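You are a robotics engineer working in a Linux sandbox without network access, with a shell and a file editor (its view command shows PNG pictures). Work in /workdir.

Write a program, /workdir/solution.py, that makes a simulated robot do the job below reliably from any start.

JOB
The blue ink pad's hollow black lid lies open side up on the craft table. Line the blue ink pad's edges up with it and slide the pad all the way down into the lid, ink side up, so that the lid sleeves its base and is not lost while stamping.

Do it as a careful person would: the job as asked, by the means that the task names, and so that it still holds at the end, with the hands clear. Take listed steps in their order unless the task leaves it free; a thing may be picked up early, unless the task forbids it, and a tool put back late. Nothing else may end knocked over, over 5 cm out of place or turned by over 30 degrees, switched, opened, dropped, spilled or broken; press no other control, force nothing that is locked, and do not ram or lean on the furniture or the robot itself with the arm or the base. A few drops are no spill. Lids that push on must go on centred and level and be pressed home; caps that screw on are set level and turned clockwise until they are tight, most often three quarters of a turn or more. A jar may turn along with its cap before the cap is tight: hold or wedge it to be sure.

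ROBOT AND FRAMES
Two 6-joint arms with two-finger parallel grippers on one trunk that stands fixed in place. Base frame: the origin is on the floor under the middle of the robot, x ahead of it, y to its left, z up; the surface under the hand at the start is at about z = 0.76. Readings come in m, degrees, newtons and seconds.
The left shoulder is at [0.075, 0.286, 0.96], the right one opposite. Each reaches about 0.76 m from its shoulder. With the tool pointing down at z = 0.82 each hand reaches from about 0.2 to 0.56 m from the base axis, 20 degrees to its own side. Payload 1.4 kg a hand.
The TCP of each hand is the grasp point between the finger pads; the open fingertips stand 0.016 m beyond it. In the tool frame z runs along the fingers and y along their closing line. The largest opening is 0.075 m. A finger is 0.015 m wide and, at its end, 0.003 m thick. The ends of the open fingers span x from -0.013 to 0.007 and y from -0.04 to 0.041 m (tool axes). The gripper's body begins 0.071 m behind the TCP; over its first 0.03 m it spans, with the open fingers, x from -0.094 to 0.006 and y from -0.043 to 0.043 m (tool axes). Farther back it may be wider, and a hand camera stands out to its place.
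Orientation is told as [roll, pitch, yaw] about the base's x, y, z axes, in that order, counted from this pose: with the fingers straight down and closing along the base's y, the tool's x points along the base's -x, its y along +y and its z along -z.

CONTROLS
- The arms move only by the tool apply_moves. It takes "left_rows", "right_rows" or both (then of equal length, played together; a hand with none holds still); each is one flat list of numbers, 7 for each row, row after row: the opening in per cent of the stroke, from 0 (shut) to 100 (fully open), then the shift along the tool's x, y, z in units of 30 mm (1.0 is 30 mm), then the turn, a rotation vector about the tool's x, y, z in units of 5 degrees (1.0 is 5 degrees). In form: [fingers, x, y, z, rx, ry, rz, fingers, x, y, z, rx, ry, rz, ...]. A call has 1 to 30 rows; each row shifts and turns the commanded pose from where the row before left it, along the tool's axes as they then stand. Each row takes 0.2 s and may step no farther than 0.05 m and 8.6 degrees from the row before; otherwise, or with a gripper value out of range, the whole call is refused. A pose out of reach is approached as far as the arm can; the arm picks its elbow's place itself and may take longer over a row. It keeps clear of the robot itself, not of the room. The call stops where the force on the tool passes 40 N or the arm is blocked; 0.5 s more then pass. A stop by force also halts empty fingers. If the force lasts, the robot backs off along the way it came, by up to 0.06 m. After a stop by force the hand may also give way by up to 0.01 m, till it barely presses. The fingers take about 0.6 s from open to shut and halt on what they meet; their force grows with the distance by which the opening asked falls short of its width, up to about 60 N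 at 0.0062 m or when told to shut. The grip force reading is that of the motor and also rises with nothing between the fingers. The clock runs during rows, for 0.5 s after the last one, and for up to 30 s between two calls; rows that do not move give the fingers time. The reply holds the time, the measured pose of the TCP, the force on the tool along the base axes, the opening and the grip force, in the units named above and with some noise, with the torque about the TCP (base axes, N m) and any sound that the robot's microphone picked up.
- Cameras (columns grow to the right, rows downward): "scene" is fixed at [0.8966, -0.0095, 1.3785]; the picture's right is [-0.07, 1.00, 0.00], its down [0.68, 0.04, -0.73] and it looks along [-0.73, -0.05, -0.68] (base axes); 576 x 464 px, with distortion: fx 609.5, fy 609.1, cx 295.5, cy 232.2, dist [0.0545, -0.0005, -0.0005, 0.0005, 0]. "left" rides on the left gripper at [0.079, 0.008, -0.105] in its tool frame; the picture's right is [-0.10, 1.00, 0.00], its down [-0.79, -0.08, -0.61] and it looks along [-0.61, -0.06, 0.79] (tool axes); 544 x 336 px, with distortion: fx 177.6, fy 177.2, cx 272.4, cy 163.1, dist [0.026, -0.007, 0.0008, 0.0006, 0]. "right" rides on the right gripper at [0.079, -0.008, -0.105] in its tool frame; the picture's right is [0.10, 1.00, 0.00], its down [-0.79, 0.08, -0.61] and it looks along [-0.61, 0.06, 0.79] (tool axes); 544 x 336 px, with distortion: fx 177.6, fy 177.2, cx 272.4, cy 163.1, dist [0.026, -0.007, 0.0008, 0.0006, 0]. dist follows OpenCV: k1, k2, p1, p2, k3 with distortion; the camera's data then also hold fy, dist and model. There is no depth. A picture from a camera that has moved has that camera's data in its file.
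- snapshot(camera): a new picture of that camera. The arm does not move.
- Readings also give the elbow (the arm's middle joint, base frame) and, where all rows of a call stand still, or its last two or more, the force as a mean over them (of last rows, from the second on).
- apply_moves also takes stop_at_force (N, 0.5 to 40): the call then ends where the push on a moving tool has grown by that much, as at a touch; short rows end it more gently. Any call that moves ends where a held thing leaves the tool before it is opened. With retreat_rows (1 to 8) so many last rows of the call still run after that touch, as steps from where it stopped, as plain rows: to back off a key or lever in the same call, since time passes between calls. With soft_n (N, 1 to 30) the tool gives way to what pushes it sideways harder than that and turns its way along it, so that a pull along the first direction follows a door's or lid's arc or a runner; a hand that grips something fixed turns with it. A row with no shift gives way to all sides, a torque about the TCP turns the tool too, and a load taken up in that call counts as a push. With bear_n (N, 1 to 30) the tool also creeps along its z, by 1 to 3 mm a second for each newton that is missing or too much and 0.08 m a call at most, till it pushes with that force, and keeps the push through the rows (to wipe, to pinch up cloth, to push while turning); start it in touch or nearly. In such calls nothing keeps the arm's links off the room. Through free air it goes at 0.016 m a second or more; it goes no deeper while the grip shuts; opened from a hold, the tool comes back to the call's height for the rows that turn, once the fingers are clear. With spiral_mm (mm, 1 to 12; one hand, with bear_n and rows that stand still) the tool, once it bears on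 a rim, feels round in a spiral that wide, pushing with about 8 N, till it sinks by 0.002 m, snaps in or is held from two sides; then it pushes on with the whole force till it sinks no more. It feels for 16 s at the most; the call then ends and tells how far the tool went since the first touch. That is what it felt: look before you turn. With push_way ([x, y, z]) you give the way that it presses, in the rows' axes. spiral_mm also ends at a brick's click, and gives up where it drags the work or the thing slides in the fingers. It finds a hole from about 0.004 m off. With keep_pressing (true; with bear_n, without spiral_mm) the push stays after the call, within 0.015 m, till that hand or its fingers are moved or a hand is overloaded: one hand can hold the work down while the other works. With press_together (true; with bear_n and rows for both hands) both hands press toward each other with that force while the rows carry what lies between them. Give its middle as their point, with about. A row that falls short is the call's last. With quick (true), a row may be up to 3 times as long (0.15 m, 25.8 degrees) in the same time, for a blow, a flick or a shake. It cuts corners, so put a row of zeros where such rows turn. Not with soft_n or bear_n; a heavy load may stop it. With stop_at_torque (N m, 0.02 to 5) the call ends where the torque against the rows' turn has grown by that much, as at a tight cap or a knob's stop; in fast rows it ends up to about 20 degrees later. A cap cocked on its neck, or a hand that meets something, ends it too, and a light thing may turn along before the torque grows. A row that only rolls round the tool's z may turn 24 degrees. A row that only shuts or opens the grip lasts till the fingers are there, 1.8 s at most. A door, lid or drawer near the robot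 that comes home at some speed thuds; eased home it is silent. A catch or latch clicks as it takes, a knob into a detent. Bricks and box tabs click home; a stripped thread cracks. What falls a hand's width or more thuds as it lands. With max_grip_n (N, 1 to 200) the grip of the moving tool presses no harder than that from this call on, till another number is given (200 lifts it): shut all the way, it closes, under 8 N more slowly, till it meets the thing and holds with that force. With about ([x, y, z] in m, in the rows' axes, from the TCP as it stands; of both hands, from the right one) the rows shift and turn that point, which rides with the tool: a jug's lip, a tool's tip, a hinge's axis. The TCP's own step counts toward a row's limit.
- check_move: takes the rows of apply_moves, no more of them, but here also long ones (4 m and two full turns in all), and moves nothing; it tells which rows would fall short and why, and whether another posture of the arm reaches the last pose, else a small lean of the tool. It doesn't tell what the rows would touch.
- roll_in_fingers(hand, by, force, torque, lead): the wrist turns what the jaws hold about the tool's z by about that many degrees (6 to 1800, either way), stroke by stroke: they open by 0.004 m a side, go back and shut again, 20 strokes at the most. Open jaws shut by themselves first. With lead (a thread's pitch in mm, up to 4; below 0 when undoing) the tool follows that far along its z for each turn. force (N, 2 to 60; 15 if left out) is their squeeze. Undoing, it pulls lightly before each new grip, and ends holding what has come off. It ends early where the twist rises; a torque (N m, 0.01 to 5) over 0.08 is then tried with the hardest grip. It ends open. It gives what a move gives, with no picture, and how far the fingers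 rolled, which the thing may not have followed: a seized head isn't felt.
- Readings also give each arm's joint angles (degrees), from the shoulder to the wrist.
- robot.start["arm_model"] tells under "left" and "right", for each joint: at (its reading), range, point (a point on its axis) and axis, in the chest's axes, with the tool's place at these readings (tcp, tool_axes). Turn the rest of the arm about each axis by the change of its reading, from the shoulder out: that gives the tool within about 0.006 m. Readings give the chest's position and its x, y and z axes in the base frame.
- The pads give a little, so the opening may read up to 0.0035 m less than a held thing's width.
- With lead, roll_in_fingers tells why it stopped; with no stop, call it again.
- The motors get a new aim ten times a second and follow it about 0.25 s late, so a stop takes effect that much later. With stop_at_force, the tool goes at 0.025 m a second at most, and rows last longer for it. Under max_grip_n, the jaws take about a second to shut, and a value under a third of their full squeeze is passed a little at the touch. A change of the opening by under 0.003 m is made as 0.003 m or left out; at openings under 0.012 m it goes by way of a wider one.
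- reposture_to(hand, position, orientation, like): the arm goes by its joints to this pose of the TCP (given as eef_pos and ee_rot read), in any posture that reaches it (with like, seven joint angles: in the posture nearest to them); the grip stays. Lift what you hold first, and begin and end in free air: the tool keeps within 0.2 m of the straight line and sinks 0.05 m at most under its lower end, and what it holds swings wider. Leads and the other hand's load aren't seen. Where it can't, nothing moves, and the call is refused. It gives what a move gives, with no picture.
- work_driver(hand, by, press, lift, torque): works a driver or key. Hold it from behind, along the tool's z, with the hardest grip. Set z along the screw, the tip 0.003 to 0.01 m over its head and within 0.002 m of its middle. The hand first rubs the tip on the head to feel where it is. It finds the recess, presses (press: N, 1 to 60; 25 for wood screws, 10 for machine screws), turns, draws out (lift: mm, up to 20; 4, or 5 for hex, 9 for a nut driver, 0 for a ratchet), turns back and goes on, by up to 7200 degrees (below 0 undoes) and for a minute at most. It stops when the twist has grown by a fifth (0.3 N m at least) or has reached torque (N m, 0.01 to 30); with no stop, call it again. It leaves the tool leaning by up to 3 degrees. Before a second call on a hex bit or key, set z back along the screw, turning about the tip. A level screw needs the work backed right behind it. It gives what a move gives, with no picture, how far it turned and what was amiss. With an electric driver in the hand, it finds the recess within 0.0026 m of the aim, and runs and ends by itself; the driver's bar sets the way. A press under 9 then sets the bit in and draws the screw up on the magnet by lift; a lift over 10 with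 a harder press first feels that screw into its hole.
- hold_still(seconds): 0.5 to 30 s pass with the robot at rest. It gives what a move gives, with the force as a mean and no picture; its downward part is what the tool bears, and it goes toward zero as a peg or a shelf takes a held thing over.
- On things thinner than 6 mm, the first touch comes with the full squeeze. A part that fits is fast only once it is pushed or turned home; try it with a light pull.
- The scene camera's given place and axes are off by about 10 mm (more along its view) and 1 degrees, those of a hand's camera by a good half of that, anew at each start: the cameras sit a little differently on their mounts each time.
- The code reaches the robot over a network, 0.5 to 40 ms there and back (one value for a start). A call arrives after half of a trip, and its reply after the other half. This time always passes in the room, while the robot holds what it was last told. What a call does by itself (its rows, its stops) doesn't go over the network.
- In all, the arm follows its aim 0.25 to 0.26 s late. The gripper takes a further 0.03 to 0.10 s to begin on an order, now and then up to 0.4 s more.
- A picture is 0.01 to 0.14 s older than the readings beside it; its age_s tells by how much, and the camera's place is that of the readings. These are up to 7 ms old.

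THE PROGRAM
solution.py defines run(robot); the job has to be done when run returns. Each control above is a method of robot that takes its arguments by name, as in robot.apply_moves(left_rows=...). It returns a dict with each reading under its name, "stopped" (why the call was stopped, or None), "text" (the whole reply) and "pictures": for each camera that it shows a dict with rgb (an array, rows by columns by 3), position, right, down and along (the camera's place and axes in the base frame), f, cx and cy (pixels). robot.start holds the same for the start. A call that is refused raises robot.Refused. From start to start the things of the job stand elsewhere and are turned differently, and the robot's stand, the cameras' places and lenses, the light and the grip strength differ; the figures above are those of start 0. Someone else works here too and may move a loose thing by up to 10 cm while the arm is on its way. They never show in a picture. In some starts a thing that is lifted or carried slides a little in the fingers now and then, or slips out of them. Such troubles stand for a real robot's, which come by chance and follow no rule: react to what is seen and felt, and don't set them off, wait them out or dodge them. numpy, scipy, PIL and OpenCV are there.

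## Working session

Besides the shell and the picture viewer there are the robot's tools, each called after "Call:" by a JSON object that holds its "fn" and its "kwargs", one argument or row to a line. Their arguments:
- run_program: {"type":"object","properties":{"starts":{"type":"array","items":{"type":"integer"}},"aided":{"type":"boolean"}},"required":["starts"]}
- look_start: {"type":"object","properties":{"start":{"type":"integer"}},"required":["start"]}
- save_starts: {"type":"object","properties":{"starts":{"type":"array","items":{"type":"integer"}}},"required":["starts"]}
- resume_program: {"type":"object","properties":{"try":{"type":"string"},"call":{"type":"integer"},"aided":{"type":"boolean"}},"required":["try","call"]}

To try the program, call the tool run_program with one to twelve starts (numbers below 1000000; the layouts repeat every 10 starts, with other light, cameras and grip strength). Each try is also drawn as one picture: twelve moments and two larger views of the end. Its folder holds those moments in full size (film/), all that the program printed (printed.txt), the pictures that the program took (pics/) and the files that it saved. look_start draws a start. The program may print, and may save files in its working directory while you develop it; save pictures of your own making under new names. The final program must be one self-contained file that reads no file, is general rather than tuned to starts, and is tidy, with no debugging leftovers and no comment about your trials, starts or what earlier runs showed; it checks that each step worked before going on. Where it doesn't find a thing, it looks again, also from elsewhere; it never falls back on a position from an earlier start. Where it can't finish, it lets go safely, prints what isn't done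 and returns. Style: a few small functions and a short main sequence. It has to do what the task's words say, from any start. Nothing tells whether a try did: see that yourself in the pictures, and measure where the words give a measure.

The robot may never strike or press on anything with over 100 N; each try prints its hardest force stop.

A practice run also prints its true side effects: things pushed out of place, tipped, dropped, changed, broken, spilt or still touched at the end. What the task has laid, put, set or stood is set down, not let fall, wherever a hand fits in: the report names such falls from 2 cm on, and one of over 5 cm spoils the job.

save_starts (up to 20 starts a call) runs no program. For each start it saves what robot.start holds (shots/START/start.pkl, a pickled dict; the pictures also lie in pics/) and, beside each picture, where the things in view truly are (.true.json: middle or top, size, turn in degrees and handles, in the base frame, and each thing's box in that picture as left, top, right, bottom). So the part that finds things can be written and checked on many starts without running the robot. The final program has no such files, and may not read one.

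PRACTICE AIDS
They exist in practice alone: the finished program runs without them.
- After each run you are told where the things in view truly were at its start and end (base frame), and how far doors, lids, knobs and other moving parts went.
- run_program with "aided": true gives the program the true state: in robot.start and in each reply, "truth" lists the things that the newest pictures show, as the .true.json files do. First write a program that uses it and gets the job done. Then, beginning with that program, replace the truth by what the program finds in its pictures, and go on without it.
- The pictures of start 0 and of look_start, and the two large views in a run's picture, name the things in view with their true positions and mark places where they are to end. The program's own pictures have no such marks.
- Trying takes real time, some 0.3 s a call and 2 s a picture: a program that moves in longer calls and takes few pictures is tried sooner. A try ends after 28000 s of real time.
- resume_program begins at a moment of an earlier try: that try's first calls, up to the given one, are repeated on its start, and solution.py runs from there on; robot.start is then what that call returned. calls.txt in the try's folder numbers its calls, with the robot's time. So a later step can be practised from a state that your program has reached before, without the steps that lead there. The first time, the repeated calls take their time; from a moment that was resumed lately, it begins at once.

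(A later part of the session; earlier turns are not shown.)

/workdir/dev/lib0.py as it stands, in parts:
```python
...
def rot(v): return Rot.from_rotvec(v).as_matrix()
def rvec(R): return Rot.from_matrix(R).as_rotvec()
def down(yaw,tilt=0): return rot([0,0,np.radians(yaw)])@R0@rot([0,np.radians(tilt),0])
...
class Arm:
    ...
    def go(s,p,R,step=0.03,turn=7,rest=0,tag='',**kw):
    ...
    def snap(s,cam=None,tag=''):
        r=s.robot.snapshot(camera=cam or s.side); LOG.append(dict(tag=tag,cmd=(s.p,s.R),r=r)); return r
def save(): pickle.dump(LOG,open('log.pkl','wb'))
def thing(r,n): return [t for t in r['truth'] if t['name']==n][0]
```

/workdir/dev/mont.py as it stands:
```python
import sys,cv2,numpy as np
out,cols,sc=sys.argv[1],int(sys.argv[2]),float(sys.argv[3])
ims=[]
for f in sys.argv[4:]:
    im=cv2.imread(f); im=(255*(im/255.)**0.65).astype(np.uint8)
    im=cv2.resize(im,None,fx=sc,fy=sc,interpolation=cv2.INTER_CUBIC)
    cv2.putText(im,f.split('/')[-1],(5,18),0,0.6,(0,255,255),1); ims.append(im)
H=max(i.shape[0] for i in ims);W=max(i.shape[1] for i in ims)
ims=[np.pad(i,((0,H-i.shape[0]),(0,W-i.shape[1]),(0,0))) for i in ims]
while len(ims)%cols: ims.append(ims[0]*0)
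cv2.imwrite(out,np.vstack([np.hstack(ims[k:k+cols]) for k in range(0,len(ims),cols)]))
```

View /workdir/v.png

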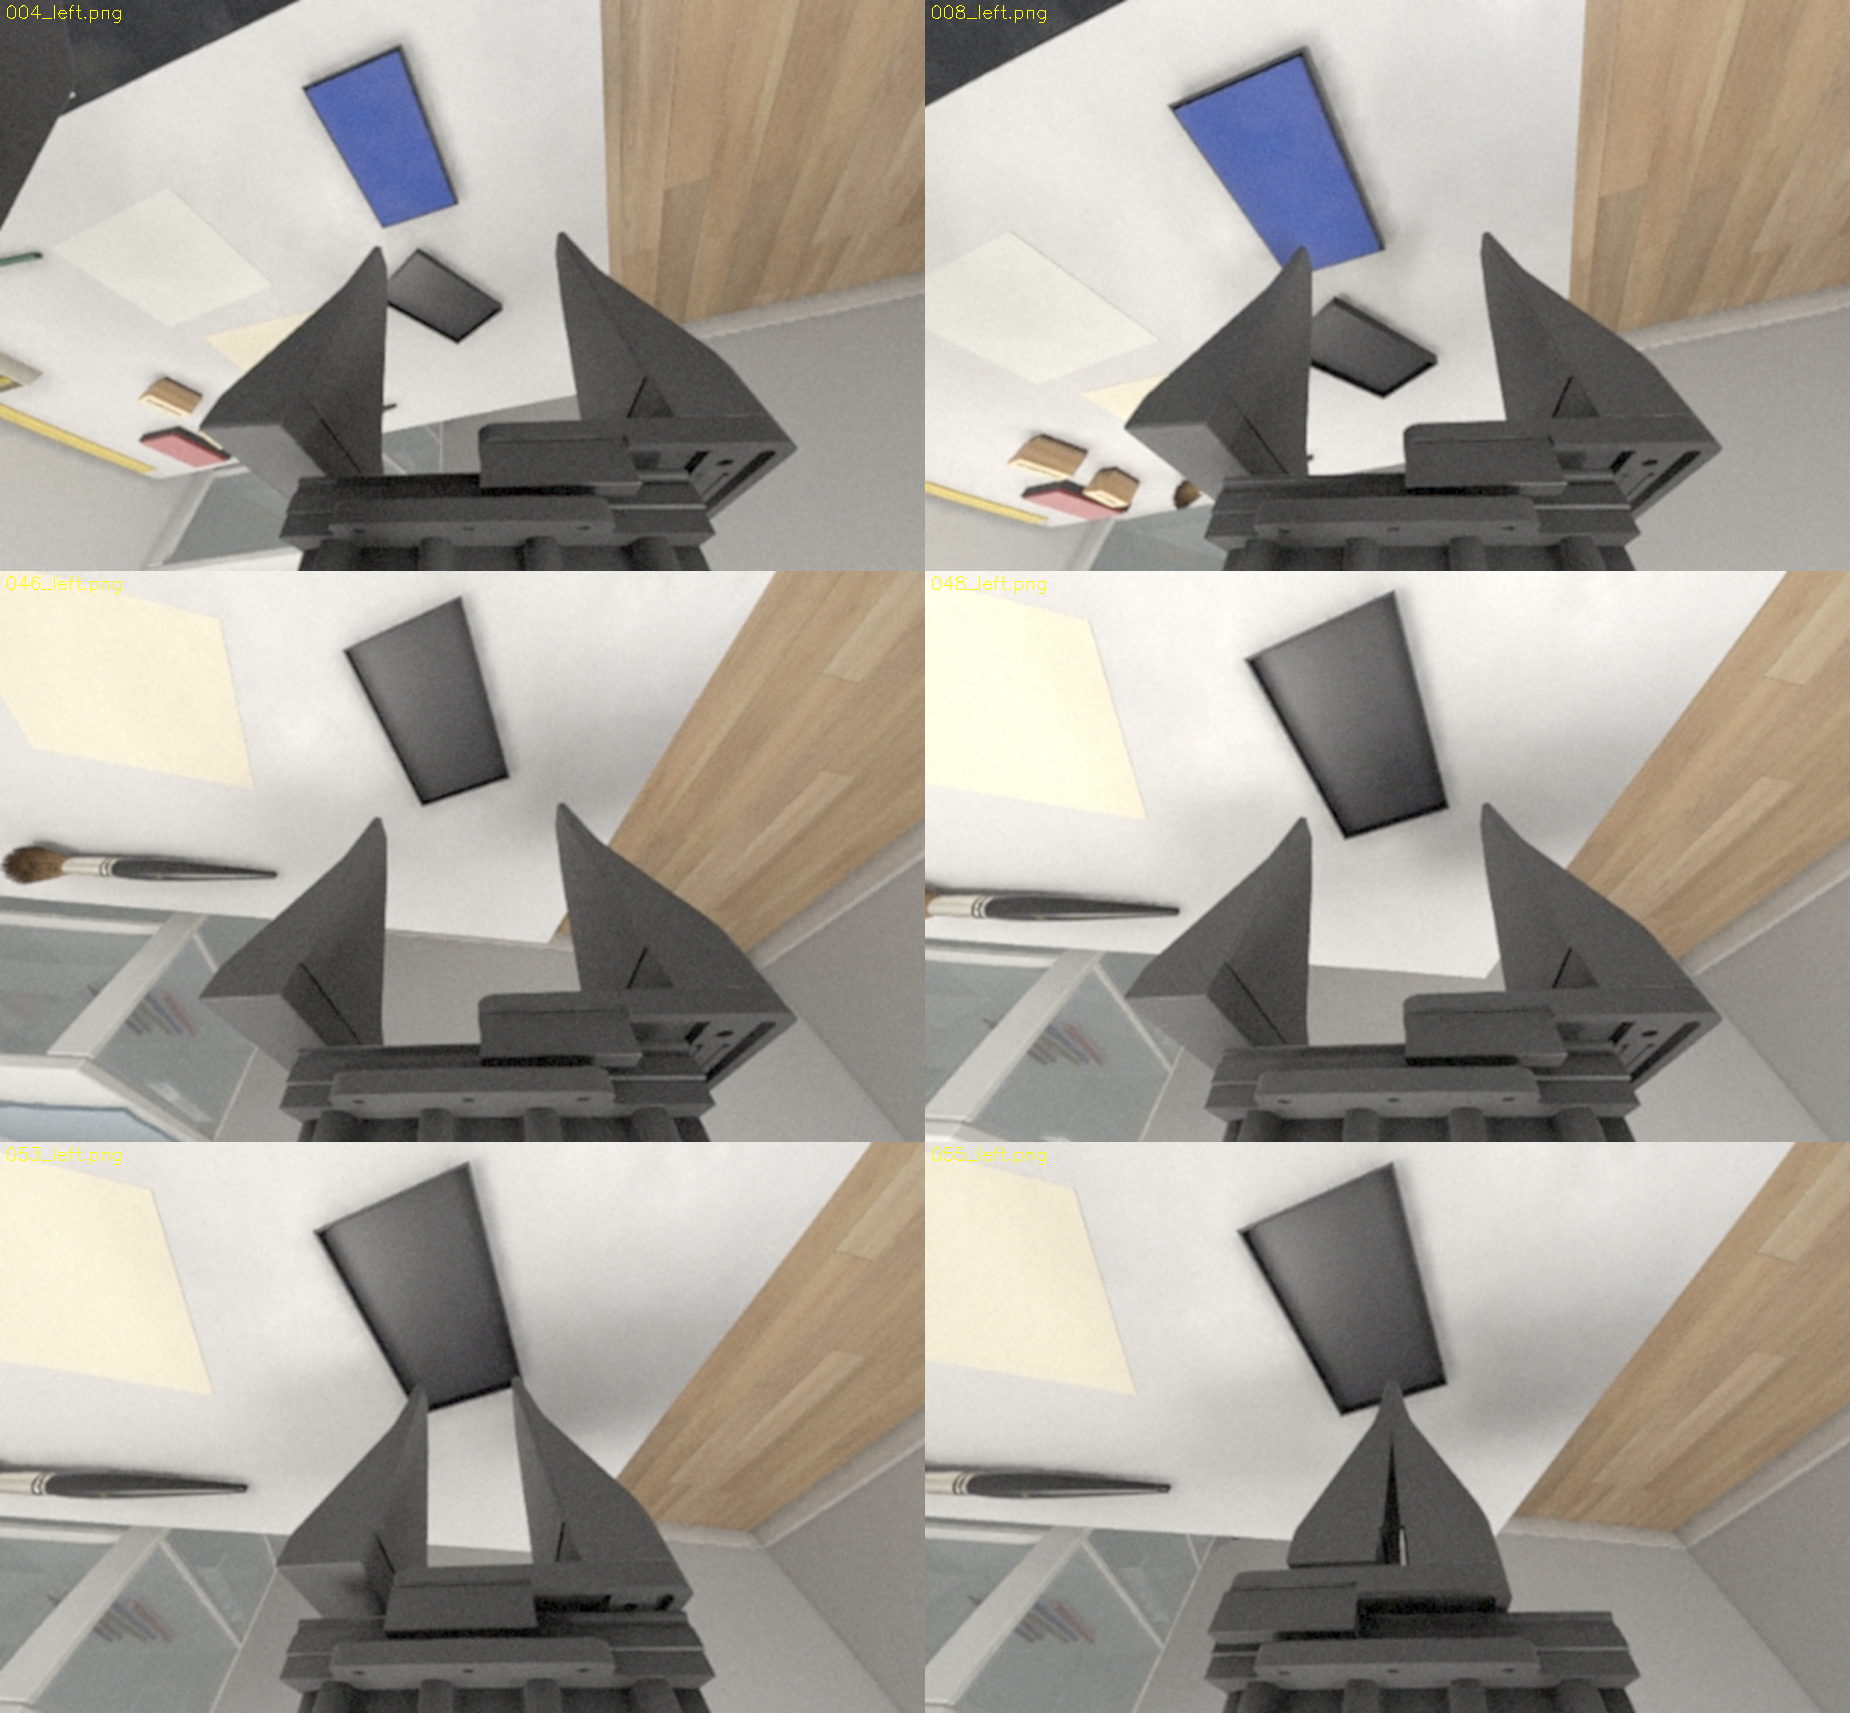

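```bash
cd /workdir; cat >> dev/lib0.py <<'EOF'
J6=[0,1,3,4,5,6]
def fk(m,q):
    R=np.array(m['tool_axes']).T; p=np.array(m['tcp'])
    for j in range(6,-1,-1):
        a=np.array(m['axis'][j])
        if not a.any(): continue
        Q=rot(a/np.linalg.norm(a)*np.radians(q[j]-m['at'][j]))
        c=np.array(m['point'][j]); p=c+Q@(p-c); R=Q@R
    return p+[0,0,0.96],R
def jac(m,q):
    p,R=fk(m,q);J=[]
    for j in J6:
        q2=np.array(q,float);q2[j]+=0.01;p2,R2=fk(m,q2);J.append(np.r_[p2-p,rvec(R2@R.T)]/0.01)
    return np.array(J).T
EOF
cat dev/lib0.py > solution.py; cat >> solution.py <<'EOF'
def run(robot):
    a=Arm(robot,'left');b=Arm(robot,'right')
    b.go([0.28,-0.42,1.0],down(0),tag='park')
    m=robot.start['arm_model']['left']
    def th(n): return np.array(thing(a.snap('scene'),n)['centre'])
    pad=th('ink pad');lid=th('ink pad lid')
    a.go(pad+[0,0,0.12],down(45),tag='above');a.snap()
    a.go(pad+[0,0,0.06],down(45),tag='pad');a.snap()
    def joint_err():
        q=a.r['left_joint angles'];J=jac(m,q)
        e=np.linalg.solve(J,np.r_[a.p-a.mp,rvec(a.R@a.mR.T)]);print('    q',q,'cmd-q',e.round(2));return J
    for j in range(6):
        for s in [1]*5+[-1]*7+[1]*2:
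            J=joint_err();d=J[:,j]*0.3*s
            a.go(a.p+d[:3],rot(d[3:])@a.R,tag=f'j{j}{s:+d}')
            a.snap(tag=f'j{j}')
    pad=np.array(thing(a.snap(),'ink pad')['centre'])
    for c,yaw in((pad,45),(lid,75)):
        u=np.array([np.cos(np.radians(yaw)),np.sin(np.radians(yaw)),0]);v=np.array([-u[1],u[0],0])
        for off,z,t,dy in((0,0.05,0,0),(0.02,0.04,-20,0),(0.0,0.04,-30,0),(-0.03,0.04,-20,0),(0.03,0.04,-25,-40),(0,0.05,-25,-80)):
            a.go(c+off*u+[0,0,z],down(yaw+dy,t),tag='view');a.snap(tag='view')
        a.go(c+[0,0,0.1],down(yaw))
    save()
EOF
```

```text
(no output)
```

Call:
{"fn": "run_program", "kwargs": {
  "starts": [6],
  "aided": true
}}

```text
start 6: the program ran to its end; ended at 87 s after 202 calls; force stops 0; side effects: none; picture: runs/003_start6/film.png
truly, at the start (base frame, m): ink pad middle [0.375, -0.007, 0.767], turned -135.0 degrees; ink pad lid middle [0.495, 0.085, 0.765], turned -105.0 degrees; bottom-edge tape strip middle [0.325, -0.424, 0.764], turned -121.0 degrees; white wax crayon middle [0.382, -0.446, 0.768], turned 48.0 degrees; right-edge tape strip middle [0.357, -0.508, 0.764], turned 149.0 degrees; crimson paint pan middle [0.205, -0.535, 0.766], turned -146.0 degrees; large craft mat middle [0.375, -0.464, 0.761], turned -133.0 degrees; watercolour card middle [0.384, -0.46, 0.764], turned -121.0 degrees; small craft mat middle [0.385, -0.462, 0.762], turned -121.0 degrees; teal paint pan middle [0.224, -0.564, 0.766], turned -146.0 degrees; dark violet paint pan middle [0.188, -0.546, 0.766], turned -146.0 degrees; ochre paint pan middle [0.207, -0.575, 0.766], turned -146.0 degrees; left-edge tape strip middle [0.414, -0.414, 0.764], turned 149.0 degrees; mixing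 flap middle [0.139, -0.522, 0.771], turned to 180.0 degrees (shut 0.0, open 180.0); orange pan of yellow paint middle [0.172, -0.557, 0.766], turned -146.0 degrees; blue paint pan middle [0.192, -0.585, 0.766], turned -146.0 degrees
truly, at the end (base frame, m): ink pad middle [0.375, -0.007, 0.767], turned -135.0 degrees; ink pad lid middle [0.495, 0.085, 0.765], turned -105.0 degrees; flat greeting card middle [0.651, -0.042, 0.76], turned -138.0 degrees; bottom-edge tape strip middle [0.325, -0.424, 0.764], turned -121.0 degrees; white wax crayon middle [0.382, -0.446, 0.768], turned 48.0 degrees; large craft mat middle [0.375, -0.464, 0.761], turned -133.0 degrees; watercolour card middle [0.384, -0.46, 0.764], turned -121.0 degrees; right-edge tape strip middle [0.357, -0.508, 0.764], turned 149.0 degrees; small craft mat middle [0.385, -0.462, 0.762], turned -121.0 degrees; crimson paint pan middle [0.205, -0.535, 0.766], turned -146.0 degrees; left-edge tape strip middle [0.414, -0.414, 0.764], turned 149.0 degrees; practice card middle [0.566, -0.155, 0.76], turned -131.0 degrees; teal paint pan middle [0.224, -0.564, 0.766], turned -146.0 degrees; dark violet paint pan middle [0.188, -0.546, 0.766], turned -146.0 degrees; mixing flap middle [0.139, -0.522, 0.771], turned to 180.0 degrees (shut 0.0, open 180.0); ochre paint pan middle [0.207, -0.575, 0.766], turned -146.0 degrees
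truly, parts that move: mixing flap turns from 0 (shut) to 180 (open) degrees: 180 at the start, 180 to 180 on the way, 180 at the end
0.04 -0.54]
j5-1 t 63.8 cmd [ 0.3751 -0.0071  0.8267] err mm [-1.7  0.5 -2.8] deg [0.2 0.3 0.1] F [3.6, -1.8, -1.7] w 0.0751 0.0 None []
    q [38.6, 44.5, 0.0, 78.7, 57.1, 89.9, 83.4] cmd-q [-0.07 -0.22 -0.32  0.13  0.05 -0.16]
j5-1 t 64.5 cmd [ 0.375  -0.007   0.8267] err mm [-1.3  0.8 -3.2] deg [0.3 0.3 0.2] F [-1.2, 1.8, 0.0] w 0.0751 0.1 None []
    q [38.6, 44.6, 0.0, 78.7, 57.1, 90.1, 83.2] cmd-q [-0.04 -0.26 -0.31  0.18 -0.05 -0.24]
j5+1 t 65.4 cmd [ 0.3751 -0.0071  0.8267] err mm [ 0.3  1.1 -3.1] deg [0.  0.1 0.1] F [4.4, -4.3, -1.2] w 0.0751 0.0 None []
    q [38.4, 44.5, 0.0, 78.7, 56.8, 90.0, 83.2] cmd-q [ 0.17 -0.23 -0.37  0.49  0.08  0.07]
j5+1 t 66.1 cmd [ 0.3753 -0.0073  0.8267] err mm [-1.6  1.6 -3.4] deg [ 0.3  0.4 -0.3] F [-1.6, 1.5, -1.5] w 0.0751 0.0 None []
view t 66.8 cmd [ 0.375 -0.007  0.817] err mm [ 2.  -1.6  5.1] deg [-0.4 -0.5 -0.3] F [1.8, -0.9, 1.4] w 0.0751 0.0 None []
view t 68.0 cmd [0.3891 0.0071 0.807 ] err mm [ 1.2 -0.7  1.6] deg [-0.3  0.3 -0. ] F [1.0, 0.0, 1.0] w 0.0751 0.0 None []
view t 69.0 cmd [ 0.375 -0.007  0.807] err mm [-0.7  0.7  1.7] deg [-0.3  0.2 -0.1] F [-3.2, 7.9, 0.9] w 0.0751 0.1 None []
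view t 69.9 cmd [ 0.3538 -0.0282  0.807 ] err mm [ 0.8  1.9 -1.2] deg [ 0.3 -0.   0.2] F [0.1, -0.3, 0.2] w 0.0751 0.0 None []
view t 71.6 cmd [0.3962 0.0142 0.807 ] err mm [-2.2  1.5 -5.2] deg [0.4 0.3 0.1] F [0.4, -1.0, -0.9] w 0.0751 0.0 None []
view t 73.3 cmd [ 0.375 -0.007  0.817] err mm [-1.1  1.7 -4.3] deg [0.4 0.8 0.2] F [2.4, -2.9, -0.6] w 0.0751 0.1 None []
 t 76.3 cmd [ 0.375 -0.007  0.867] err mm [-1.1  0.5  1.5] deg [ 0.1 -0.6 -0.7] F [-5.3, 4.0, -2.1] w 0.0751 0.0 None []
view t 78.0 cmd [0.495 0.085 0.815] err mm [-1.2 -0.5  2.2] deg [ 0.1 -0.2 -0.7] F [-9.4, 2.7, 0.1] w 0.0751 0.0 None []
view t 79.1 cmd [0.5002 0.1043 0.805 ] err mm [-0.1 -0.4  2.5] deg [-0.6 -0.  -0.2] F [-7.2, 3.5, -0.2] w 0.0751 0.1 None []
view t 80.0 cmd [0.495 0.085 0.805] err mm [ 0.4 -1.2  2.6] deg [-0.7 -0.3 -0.2] F [-0.1, 1.1, 0.9] w 0.0751 0.0 None []
view t 81.0 cmd [0.4872 0.056  0.805 ] err mm [-1.5  1.9 -7.3] deg [0.8 0.6 0.3] F [-0.5, 0.9, 0.0] w 0.0751 0.0 None []
view t 82.8 cmd [0.5028 0.114  0.805 ] err mm [-3.2  0.1 -6.6] deg [0.4 0.7 0. ] F [7.7, -5.3, -1.6] w 0.0751 0.0 None []
view t 84.5 cmd [0.495 0.085 0.815] err mm [-0.7  3.1 -7.2] deg [0.5 0.7 0.4] F [6.3, -3.7, -1.9] w 0.0751 0.0 None []
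 t 87.4 cmd [0.495 0.085 0.865] err mm [-1.3  0.1  0.9] deg [ 0.1 -0.4 -0.8] F [-6.8, 2.7, -1.0] w 0.0751 0.1 None []
```

```bash
cd /workdir; grep -v '^j[0-9]' runs/003_start6/printed.txt | cut -c1-200 | head -92; cd runs/003_start6/pics; python3 ../../../dev/mont.py /workdir/v.png 3 1.2 $(ls *left.png | tail -12)
```

```text
park t 0.9 cmd [ 0.28 -0.42  1.  ] err mm [-1.9 -1.3 -4.2] deg [ 0.3  0.9 -0.2] F [0.6, 0.7, -3.5] w 0.0751 0.0 None []
above t 3.3 cmd [ 0.375 -0.007  0.887] err mm [0.5 1.5 1.6] deg [-0.1 -0.2 -0.1] F [-7.0, 7.0, -1.3] w 0.0751 0.1 None []
pad t 4.4 cmd [ 0.375 -0.007  0.827] err mm [ 2.4 -1.1  5.3] deg [-0.3 -0.4 -0.2] F [3.1, -2.5, 1.5] w 0.0751 0.1 None []
    q [38.5, 43.9, 0.0, 77.8, 57.8, 90.1, 83.3] cmd-q [ 0.06  0.27  0.81 -0.57 -0.04  0.27]
    q [38.6, 43.9, 0.0, 78.2, 57.5, 90.1, 83.5] cmd-q [ 0.23  0.26  0.39 -0.24 -0.05  0.13]
    q [38.9, 43.9, 0.0, 78.3, 57.4, 90.0, 83.4] cmd-q [ 0.3   0.33  0.19 -0.02 -0.04  0.1 ]
    q [39.2, 43.9, 0.0, 78.5, 57.3, 90.1, 83.5] cmd-q [ 0.29  0.28  0.12 -0.09 -0.06  0.09]
    q [39.4, 43.9, 0.0, 78.5, 57.3, 90.0, 83.4] cmd-q [ 0.36  0.31 -0.06  0.05 -0.06  0.16]
    q [39.8, 43.9, 0.0, 78.4, 57.3, 90.0, 83.4] cmd-q [ 0.28  0.32  0.01 -0.01 -0.06  0.18]
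    q [39.7, 43.9, 0.0, 78.5, 57.3, 90.0, 83.4] cmd-q [ 0.1   0.31 -0.05  0.05 -0.06  0.2 ]
    q [39.5, 43.9, 0.0, 78.5, 57.4, 90.0, 83.3] cmd-q [-0.04  0.24  0.17 -0.2  -0.08  0.26]
    q [39.3, 43.9, 0.0, 78.5, 57.4, 90.0, 83.3] cmd-q [-0.15  0.29 -0.02 -0.06 -0.08  0.15]
    q [39.1, 43.9, 0.0, 78.7, 56.9, 90.1, 83.4] cmd-q [-0.26  0.3  -0.22  0.43 -0.04  0.14]
    q [38.7, 43.9, 0.0, 78.7, 57.0, 90.0, 83.4] cmd-q [-0.12  0.36 -0.3   0.34  0.05  0.18]
    q [38.4, 43.9, 0.0, 78.7, 57.0, 90.0, 83.4] cmd-q [-0.12  0.39 -0.35  0.36  0.05  0.18]
    q [38.0, 43.9, 0.0, 78.7, 57.0, 90.0, 83.4] cmd-q [-0.08  0.28 -0.14  0.16  0.04  0.22]
    q [38.2, 43.9, 0.0, 78.7, 57.1, 90.0, 83.4] cmd-q [ 0.1   0.29 -0.21  0.21  0.03  0.1 ]
    q [38.3, 43.9, 0.0, 78.7, 57.1, 90.0, 83.4] cmd-q [ 0.21  0.3  -0.22  0.22  0.04  0.11]
    q [38.4, 44.0, 0.0, 78.6, 57.2, 90.0, 83.5] cmd-q [ 0.22  0.5  -0.11  0.01  0.01  0.12]
    q [38.4, 44.0, 0.0, 78.7, 57.1, 90.0, 83.5] cmd-q [ 0.18  0.76 -0.09  0.13  0.02  0.08]
    q [38.4, 44.6, 0.0, 78.7, 57.2, 90.0, 83.5] cmd-q [ 0.17  0.57 -0.23  0.15  0.05  0.07]
    q [38.4, 44.7, 0.0, 78.7, 57.2, 90.0, 83.5] cmd-q [ 0.17  0.65 -0.12  0.07  0.03  0.07]
    q [38.4, 45.4, 0.0, 78.4, 57.5, 89.9, 83.4] cmd-q [ 0.18  0.35 -0.11 -0.05  0.05  0.09]
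    q [38.4, 45.4, 0.0, 78.4, 57.4, 90.0, 83.5] cmd-q [ 0.19  0.09 -0.11  0.    0.06  0.09]
    q [38.4, 45.4, 0.0, 78.2, 57.7, 90.0, 83.5] cmd-q [ 0.13 -0.22  0.13 -0.32  0.05  0.04]
    q [38.5, 45.4, 0.0, 78.4, 57.1, 90.0, 83.5] cmd-q [ 0.06 -0.5  -0.06  0.25 -0.01  0.06]
    q [38.5, 45.4, 0.0, 78.4, 57.3, 90.0, 83.5] cmd-q [ 0.07 -0.83 -0.01  0.03 -0.03  0.07]
    q [38.4, 45.2, 0.0, 78.4, 57.3, 90.1, 83.6] cmd-q [ 0.12 -0.91 -0.08  0.1  -0.1  -0.09]
    q [38.5, 44.9, 0.0, 78.4, 57.2, 90.0, 83.6] cmd-q [ 0.1  -0.91 -0.08  0.2  -0.06 -0.01]
    q [38.5, 44.8, 0.0, 78.4, 57.5, 90.1, 83.6] cmd-q [ 0.05 -1.13  0.02 -0.18 -0.08 -0.05]
    q [38.5, 44.8, 0.0, 78.4, 57.2, 90.1, 83.6] cmd-q [ 0.11 -0.84 -0.04  0.08 -0.06  0.01]
    q [38.5, 44.8, 0.0, 78.7, 56.9, 90.1, 83.6] cmd-q [ 0.03 -0.54 -0.32  0.47 -0.05 -0.07]
    q [38.6, 44.8, 0.0, 78.8, 57.4, 90.1, 83.6] cmd-q [ 0.01 -0.47 -0.26  0.04 -0.11 -0.09]
    q [38.5, 44.8, 0.0, 79.0, 57.2, 90.1, 83.6] cmd-q [ 0.01 -0.51  0.01  0.11 -0.11 -0.09]
    q [38.5, 44.7, 0.0, 79.4, 57.3, 90.1, 83.6] cmd-q [ 0.06 -0.49 -0.02  0.01 -0.06 -0.04]
    q [38.6, 44.7, 0.0, 79.7, 57.3, 90.1, 83.6] cmd-q [ 0.01 -0.43 -0.11  0.04 -0.09 -0.09]
    q [38.5, 44.6, 0.0, 80.2, 57.0, 90.1, 83.6] cmd-q [ 0.08 -0.34 -0.26  0.3  -0.1  -0.02]
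    q [38.5, 44.7, 0.0, 80.1, 57.2, 90.1, 83.6] cmd-q [ 0.08 -0.45 -0.45  0.09 -0.03 -0.01]
    q [38.5, 44.7, 0.0, 79.5, 57.4, 90.0, 83.6] cmd-q [ 0.08 -0.4  -0.12 -0.09 -0.07 -0.12]
    q [38.5, 44.7, 0.0, 79.4, 57.4, 90.1, 83.6] cmd-q [ 0.08 -0.46 -0.35 -0.19 -0.08 -0.02]
    q [38.4, 44.6, 0.0, 79.1, 56.9, 90.0, 83.6] cmd-q [ 0.14 -0.38 -0.36  0.44 -0.07 -0.06]
    q [38.4, 44.7, 0.0, 78.6, 57.3, 90.1, 83.6] cmd-q [ 0.16 -0.38 -0.14  0.03 -0.06 -0.04]
    q [38.5, 44.6, 0.0, 78.4, 57.3, 90.1, 83.6] cmd-q [ 0.14 -0.29 -0.44  0.13 -0.03 -0.06]
    q [38.5, 44.7, 0.0, 77.6, 57.5, 90.1, 83.6] cmd-q [ 0.09 -0.32  0.03 -0.1  -0.08 -0.01]
    q [38.5, 44.6, 0.0, 77.8, 57.3, 90.1, 83.6] cmd-q [ 0.09 -0.41  0.31  0.01 -0.08 -0.01]
    q [38.5, 44.7, 0.0, 78.8, 57.3, 90.1, 83.6] cmd-q [ 0.08 -0.36 -0.43  0.1  -0.08 -0.03]
    q [38.5, 44.6, 0.0, 78.8, 57.2, 90.1, 83.6] cmd-q [ 0.05 -0.29 -0.5   0.49 -0.07 -0.05]
    q [38.6, 44.7, 0.0, 78.7, 57.8, 90.1, 83.6] cmd-q [-0.03 -0.35 -0.36  0.01 -0.04 -0.13]
    q [38.5, 44.6, 0.0, 78.8, 57.8, 90.1, 83.6] cmd-q [ 0.07 -0.43 -0.2   0.33 -0.03 -0.03]
    q [38.5, 44.6, 0.0, 78.6, 58.3, 90.1, 83.6] cmd-q [ 0.05 -0.28 -0.35  0.33 -0.07 -0.05]
    q [38.5, 44.6, 0.0, 78.6, 58.7, 90.1, 83.6] cmd-q [ 0.08 -0.33 -0.25  0.07 -0.02 -0.02]
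    q [38.5, 44.6, 0.0, 78.6, 58.6, 90.0, 83.6] cmd-q [ 0.1  -0.26 -0.34 -0.01 -0.    0.  ]
    q [38.5, 44.6, 0.0, 78.2, 58.1, 90.0, 83.6] cmd-q [-0.   -0.32  0.14  0.07 -0.01 -0.1 ]
    q [38.4, 44.6, 0.0, 78.3, 58.0, 90.1, 83.6] cmd-q [ 0.13 -0.31  0.13 -0.11 -0.1  -0.07]
    q [38.5, 44.7, 0.0, 78.3, 57.9, 90.1, 83.6] cmd-q [ 0.01 -0.38  0.07 -0.29 -0.1  -0.09]
    q [38.5, 44.7, 0.0, 78.3, 57.7, 90.1, 83.6] cmd-q [ 0.03 -0.36  0.01 -0.24 -0.06 -0.07]
    q [38.5, 44.6, 0.0, 78.3, 57.5, 90.1, 83.6] cmd-q [ 0.06 -0.24 -0.09 -0.37 -0.04 -0.04]
    q [38.5, 44.6, 0.0, 78.2, 57.3, 90.1, 83.6] cmd-q [ 0.15 -0.33  0.14 -0.6  -0.02 -0.05]
    q [38.5, 44.6, 0.0, 78.4, 57.0, 90.1, 83.6] cmd-q [ 0.03 -0.24 -0.16  0.11 -0.1  -0.07]
    q [38.5, 44.6, 0.0, 78.6, 57.2, 90.1, 83.6] cmd-q [ 0.08 -0.29 -0.3   0.19 -0.04 -0.02]
    q [38.4, 44.6, 0.0, 78.6, 57.1, 90.1, 83.6] cmd-q [ 0.11 -0.33 -0.18  0.12  0.26 -0.09]
    q [38.5, 44.6, 0.0, 78.6, 57.1, 90.2, 83.6] cmd-q [ 0.05 -0.31 -0.21  0.14  0.36 -0.15]
    q [38.5, 44.6, 0.0, 78.4, 57.5, 90.7, 83.6] cmd-q [ 0.04 -0.23 -0.16 -0.14  0.24 -0.07]
    q [38.3, 44.6, 0.0, 78.4, 57.5, 90.7, 83.6] cmd-q [ 0.21 -0.21 -0.17 -0.05  0.55  0.  ]
    q [38.5, 44.7, 0.0, 78.4, 57.6, 91.3, 83.6] cmd-q [ 0.04 -0.27 -0.18 -0.21  0.22 -0.08]
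    q [38.5, 44.6, 0.0, 78.5, 57.2, 91.2, 83.6] cmd-q [ 0.07 -0.24 -0.12  0.1  -0.04 -0.05]
    q [38.5, 44.6, 0.0, 78.4, 57.3, 91.0, 83.6] cmd-q [ 0.02 -0.31 -0.06 -0.01 -0.15 -0.09]
    q [38.5, 44.6, 0.0, 78.5, 57.2, 90.9, 83.6] cmd-q [ 0.07 -0.26 -0.1   0.06 -0.34 -0.04]
    q [38.6, 44.6, 0.0, 78.5, 57.3, 91.0, 83.6] cmd-q [-0.   -0.25 -0.13  0.09 -0.64 -0.11]
    q [38.5, 44.6, 0.0, 78.5, 57.3, 90.2, 83.6] cmd-q [ 0.06 -0.32 -0.03 -0.02 -0.24 -0.04]
    q [38.6, 44.6, 0.0, 78.3, 57.4, 90.2, 83.6] cmd-q [ 0.01 -0.3   0.03 -0.12 -0.44 -0.08]
    q [38.5, 44.6, 0.0, 78.5, 57.0, 89.7, 83.6] cmd-q [ 0.08 -0.33 -0.05  0.35 -0.3  -0.02]
    q [38.6, 44.6, 0.0, 78.5, 57.1, 89.8, 83.7] cmd-q [-0.01 -0.33 -0.11  0.21 -0.02 -0.11]
    q [38.4, 44.6, 0.0, 78.5, 57.1, 89.8, 83.6] cmd-q [ 0.17 -0.14 -0.36  0.37  0.29 -0.02]
    q [38.4, 44.6, 0.0, 78.5, 57.1, 89.8, 83.6] cmd-q [ 0.18 -0.23 -0.23  0.23  0.28  0.28]
    q [38.5, 44.6, 0.0, 78.8, 56.8, 89.9, 84.1] cmd-q [ 0.02 -0.22 -0.45  0.47  0.08  0.02]
    q [38.5, 44.6, 0.0, 78.8, 56.9, 89.9, 84.1] cmd-q [ 0.02 -0.21 -0.47  0.48  0.08  0.42]
    q [38.5, 44.6, 0.0, 78.7, 57.3, 89.8, 84.3] cmd-q [ 0.07 -0.26 -0.4  -0.05  0.13  0.47]
    q [38.5, 44.6, 0.0, 78.8, 57.2, 89.8, 84.5] cmd-q [ 0.09 -0.25 -0.38  0.12  0.16  0.5 ]
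    q [38.5, 44.6, 0.0, 78.7, 57.2, 89.8, 84.5] cmd-q [ 0.09 -0.22 -0.43  0.14  0.16  0.2 ]
    q [38.6, 44.6, 0.0, 78.7, 57.3, 90.0, 84.5] cmd-q [ 0.03 -0.28 -0.36  0.03  0.05 -0.07]
    q [38.5, 44.6, 0.0, 78.7, 57.0, 89.9, 84.2] cmd-q [ 0.06 -0.21 -0.42  0.33  0.07  0.06]
    q [38.5, 44.6, 0.0, 78.7, 57.0, 89.9, 84.2] cmd-q [ 0.07 -0.18 -0.47  0.35  0.07 -0.33]
    q [38.5, 44.6, 0.0, 78.7, 57.0, 90.1, 84.1] cmd-q [ 0.06 -0.26 -0.34  0.2  -0.04 -0.54]
    q [38.6, 44.5, 0.0, 78.7, 57.1, 89.9, 83.4] cmd-q [-0.07 -0.22 -0.32  0.13  0.05 -0.16]
    q [38.6, 44.6, 0.0, 78.7, 57.1, 90.1, 83.2] cmd-q [-0.04 -0.26 -0.31  0.18 -0.05 -0.24]
    q [38.4, 44.5, 0.0, 78.7, 56.8, 90.0, 83.2] cmd-q [ 0.17 -0.23 -0.37  0.49  0.08  0.07]
view t 66.8 cmd [ 0.375 -0.007  0.817] err mm [ 2.  -1.6  5.1] deg [-0.4 -0.5 -0.3] F [1.8, -0.9, 1.4] w 0.0751 0.0 None []
view t 68.0 cmd [0.3891 0.0071 0.807 ] err mm [ 1.2 -0.7  1.6] deg [-0.3  0.3 -0. ] F [1.0, 0.0, 1.0] w 0.0751 0.0 None []
view t 69.0 cmd [ 0.375 -0.007  0.807] err mm [-0.7  0.7  1.7] deg [-0.3  0.2 -0.1] F [-3.2, 7.9, 0.9] w 0.0751 0.1 None []
view t 69.9 cmd [ 0.3538 -0.0282  0.807 ] err mm [ 0.8  1.9 -1.2] deg [ 0.3 -0.   0.2] F [0.1, -0.3, 0.2] w 0.0751 0.0 None []
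view t 71.6 cmd [0.3962 0.0142 0.807 ] err mm [-2.2  1.5 -5.2] deg [0.4 0.3 0.1] F [0.4, -1.0, -0.9] w 0.0751 0.0 None []
```

View /workdir/v.png

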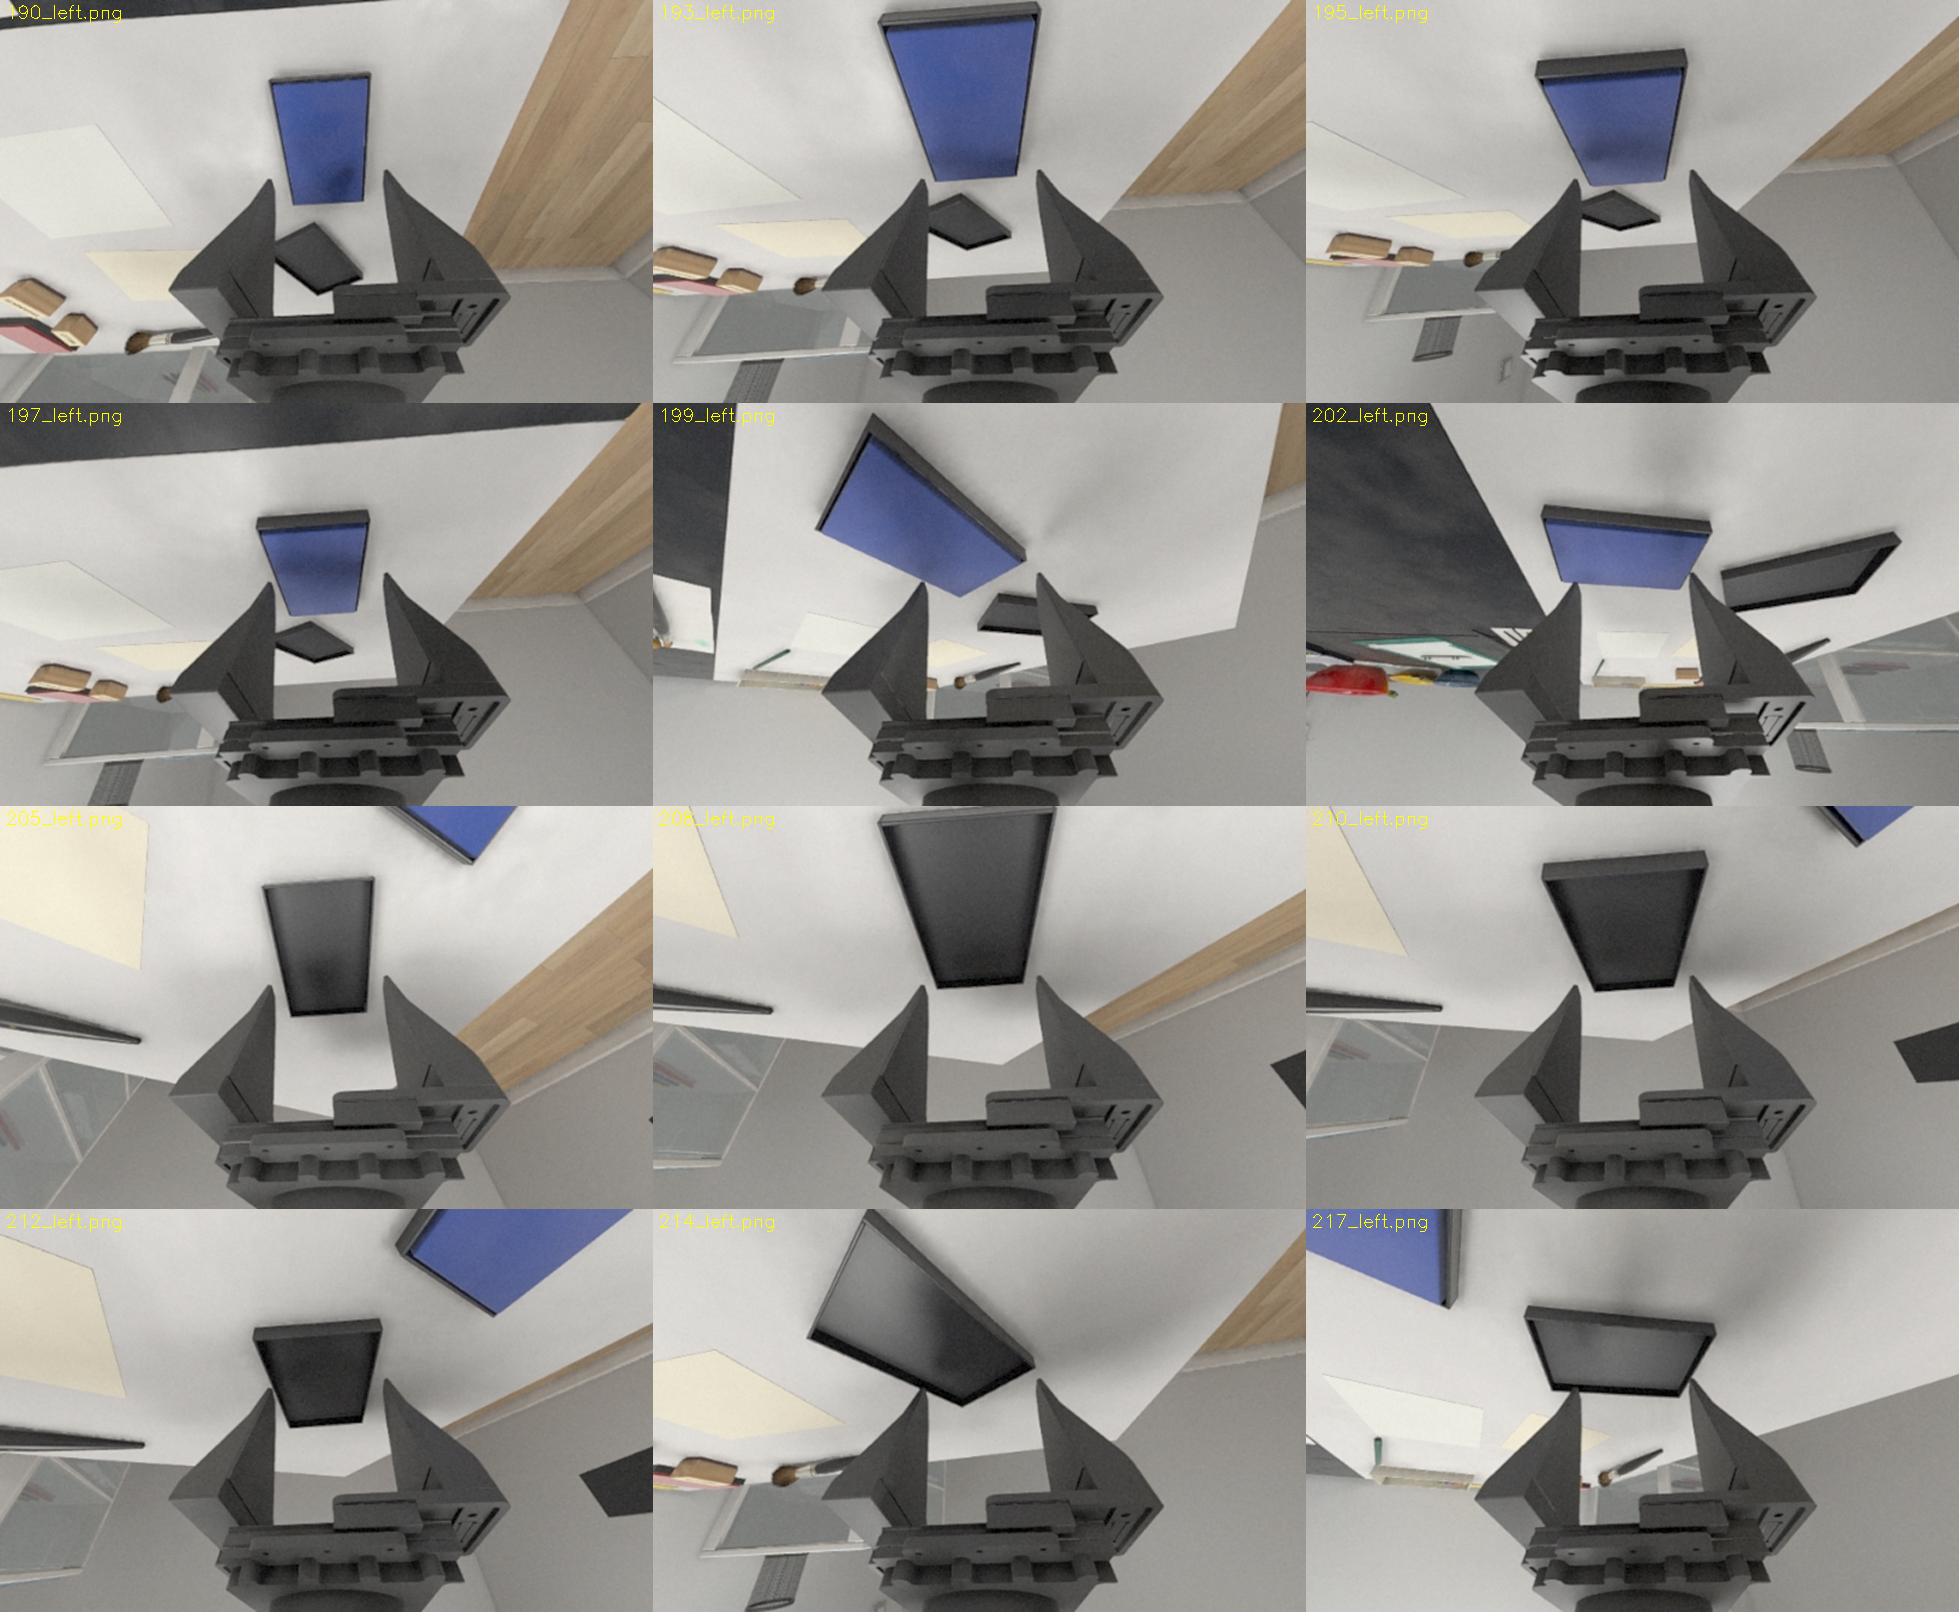

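```bash
cd /workdir; python3 -c "
import cv2,numpy as np
def c(f,x,y,w=130,h=130,s=7):
    im=cv2.imread('runs/003_start6/pics/'+f)[y:y+h,x:x+w]; im=(255*(im/255.)**0.6).astype(np.uint8)
    return cv2.resize(im,None,fx=s,fy=s,interpolation=cv2.INTER_NEAREST)
cv2.imwrite('v.png',np.vstack([np.hstack([c('190_left.png',205,52),c('195_left.png',185,32)]),np.hstack([c('208_left.png',180,0),c('208_left.png',210,100)])]))
im=cv2.imread('runs/003_start6/pics/190_left.png').astype(int)
print(im[100,220:240].T);print(im[100,298:316].T);print(im[55:75,270].T);print(im[160:178,270].T)
"
```

```text
[[179 176 172 169 164 158 151 145 140 121  86  45  62 107 117 121 120 122
  119 114]
 [186 183 179 175 168 164 157 149 144 124  84  34  35  61  60  59  58  59
   58  54]
 [189 185 180 177 172 167 159 152 147 126  85  31  29  53  48  47  46  47
   44  40]]
[[ 99  98 102 100 100  95  70  29  40  85 114 114 115 119 125 131 131 130]
 [ 46  48  50  46  48  54  42  17  39  87 117 117 119 123 128 134 134 134]
 [ 36  36  40  36  38  44  36  13  38  87 118 121 124 127 133 137 137 138]]
[[142 140 130 119 111 110 101  77  61  46  37  29  36  62  94 108 111 109
  109 108]
 [147 143 132 122 117 114 104  80  63  46  37  23  20  32  49  53  53  49
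   52  52]
 [151 147 137 127 119 116 106  80  63  47  36  23  17  25  38  40  39  38
   39  38]]
[[ 65  65  65  67  70  66  63  62  54  65  97 107 109 110 110 112 116 116]
 [ 32  30  31  33  35  33  31  30  28  50  95 110 113 113 113 116 120 120]
 [ 24  23  23  25  30  27  23  22  24  48  96 114 115 116 117 119 122 123]]
```

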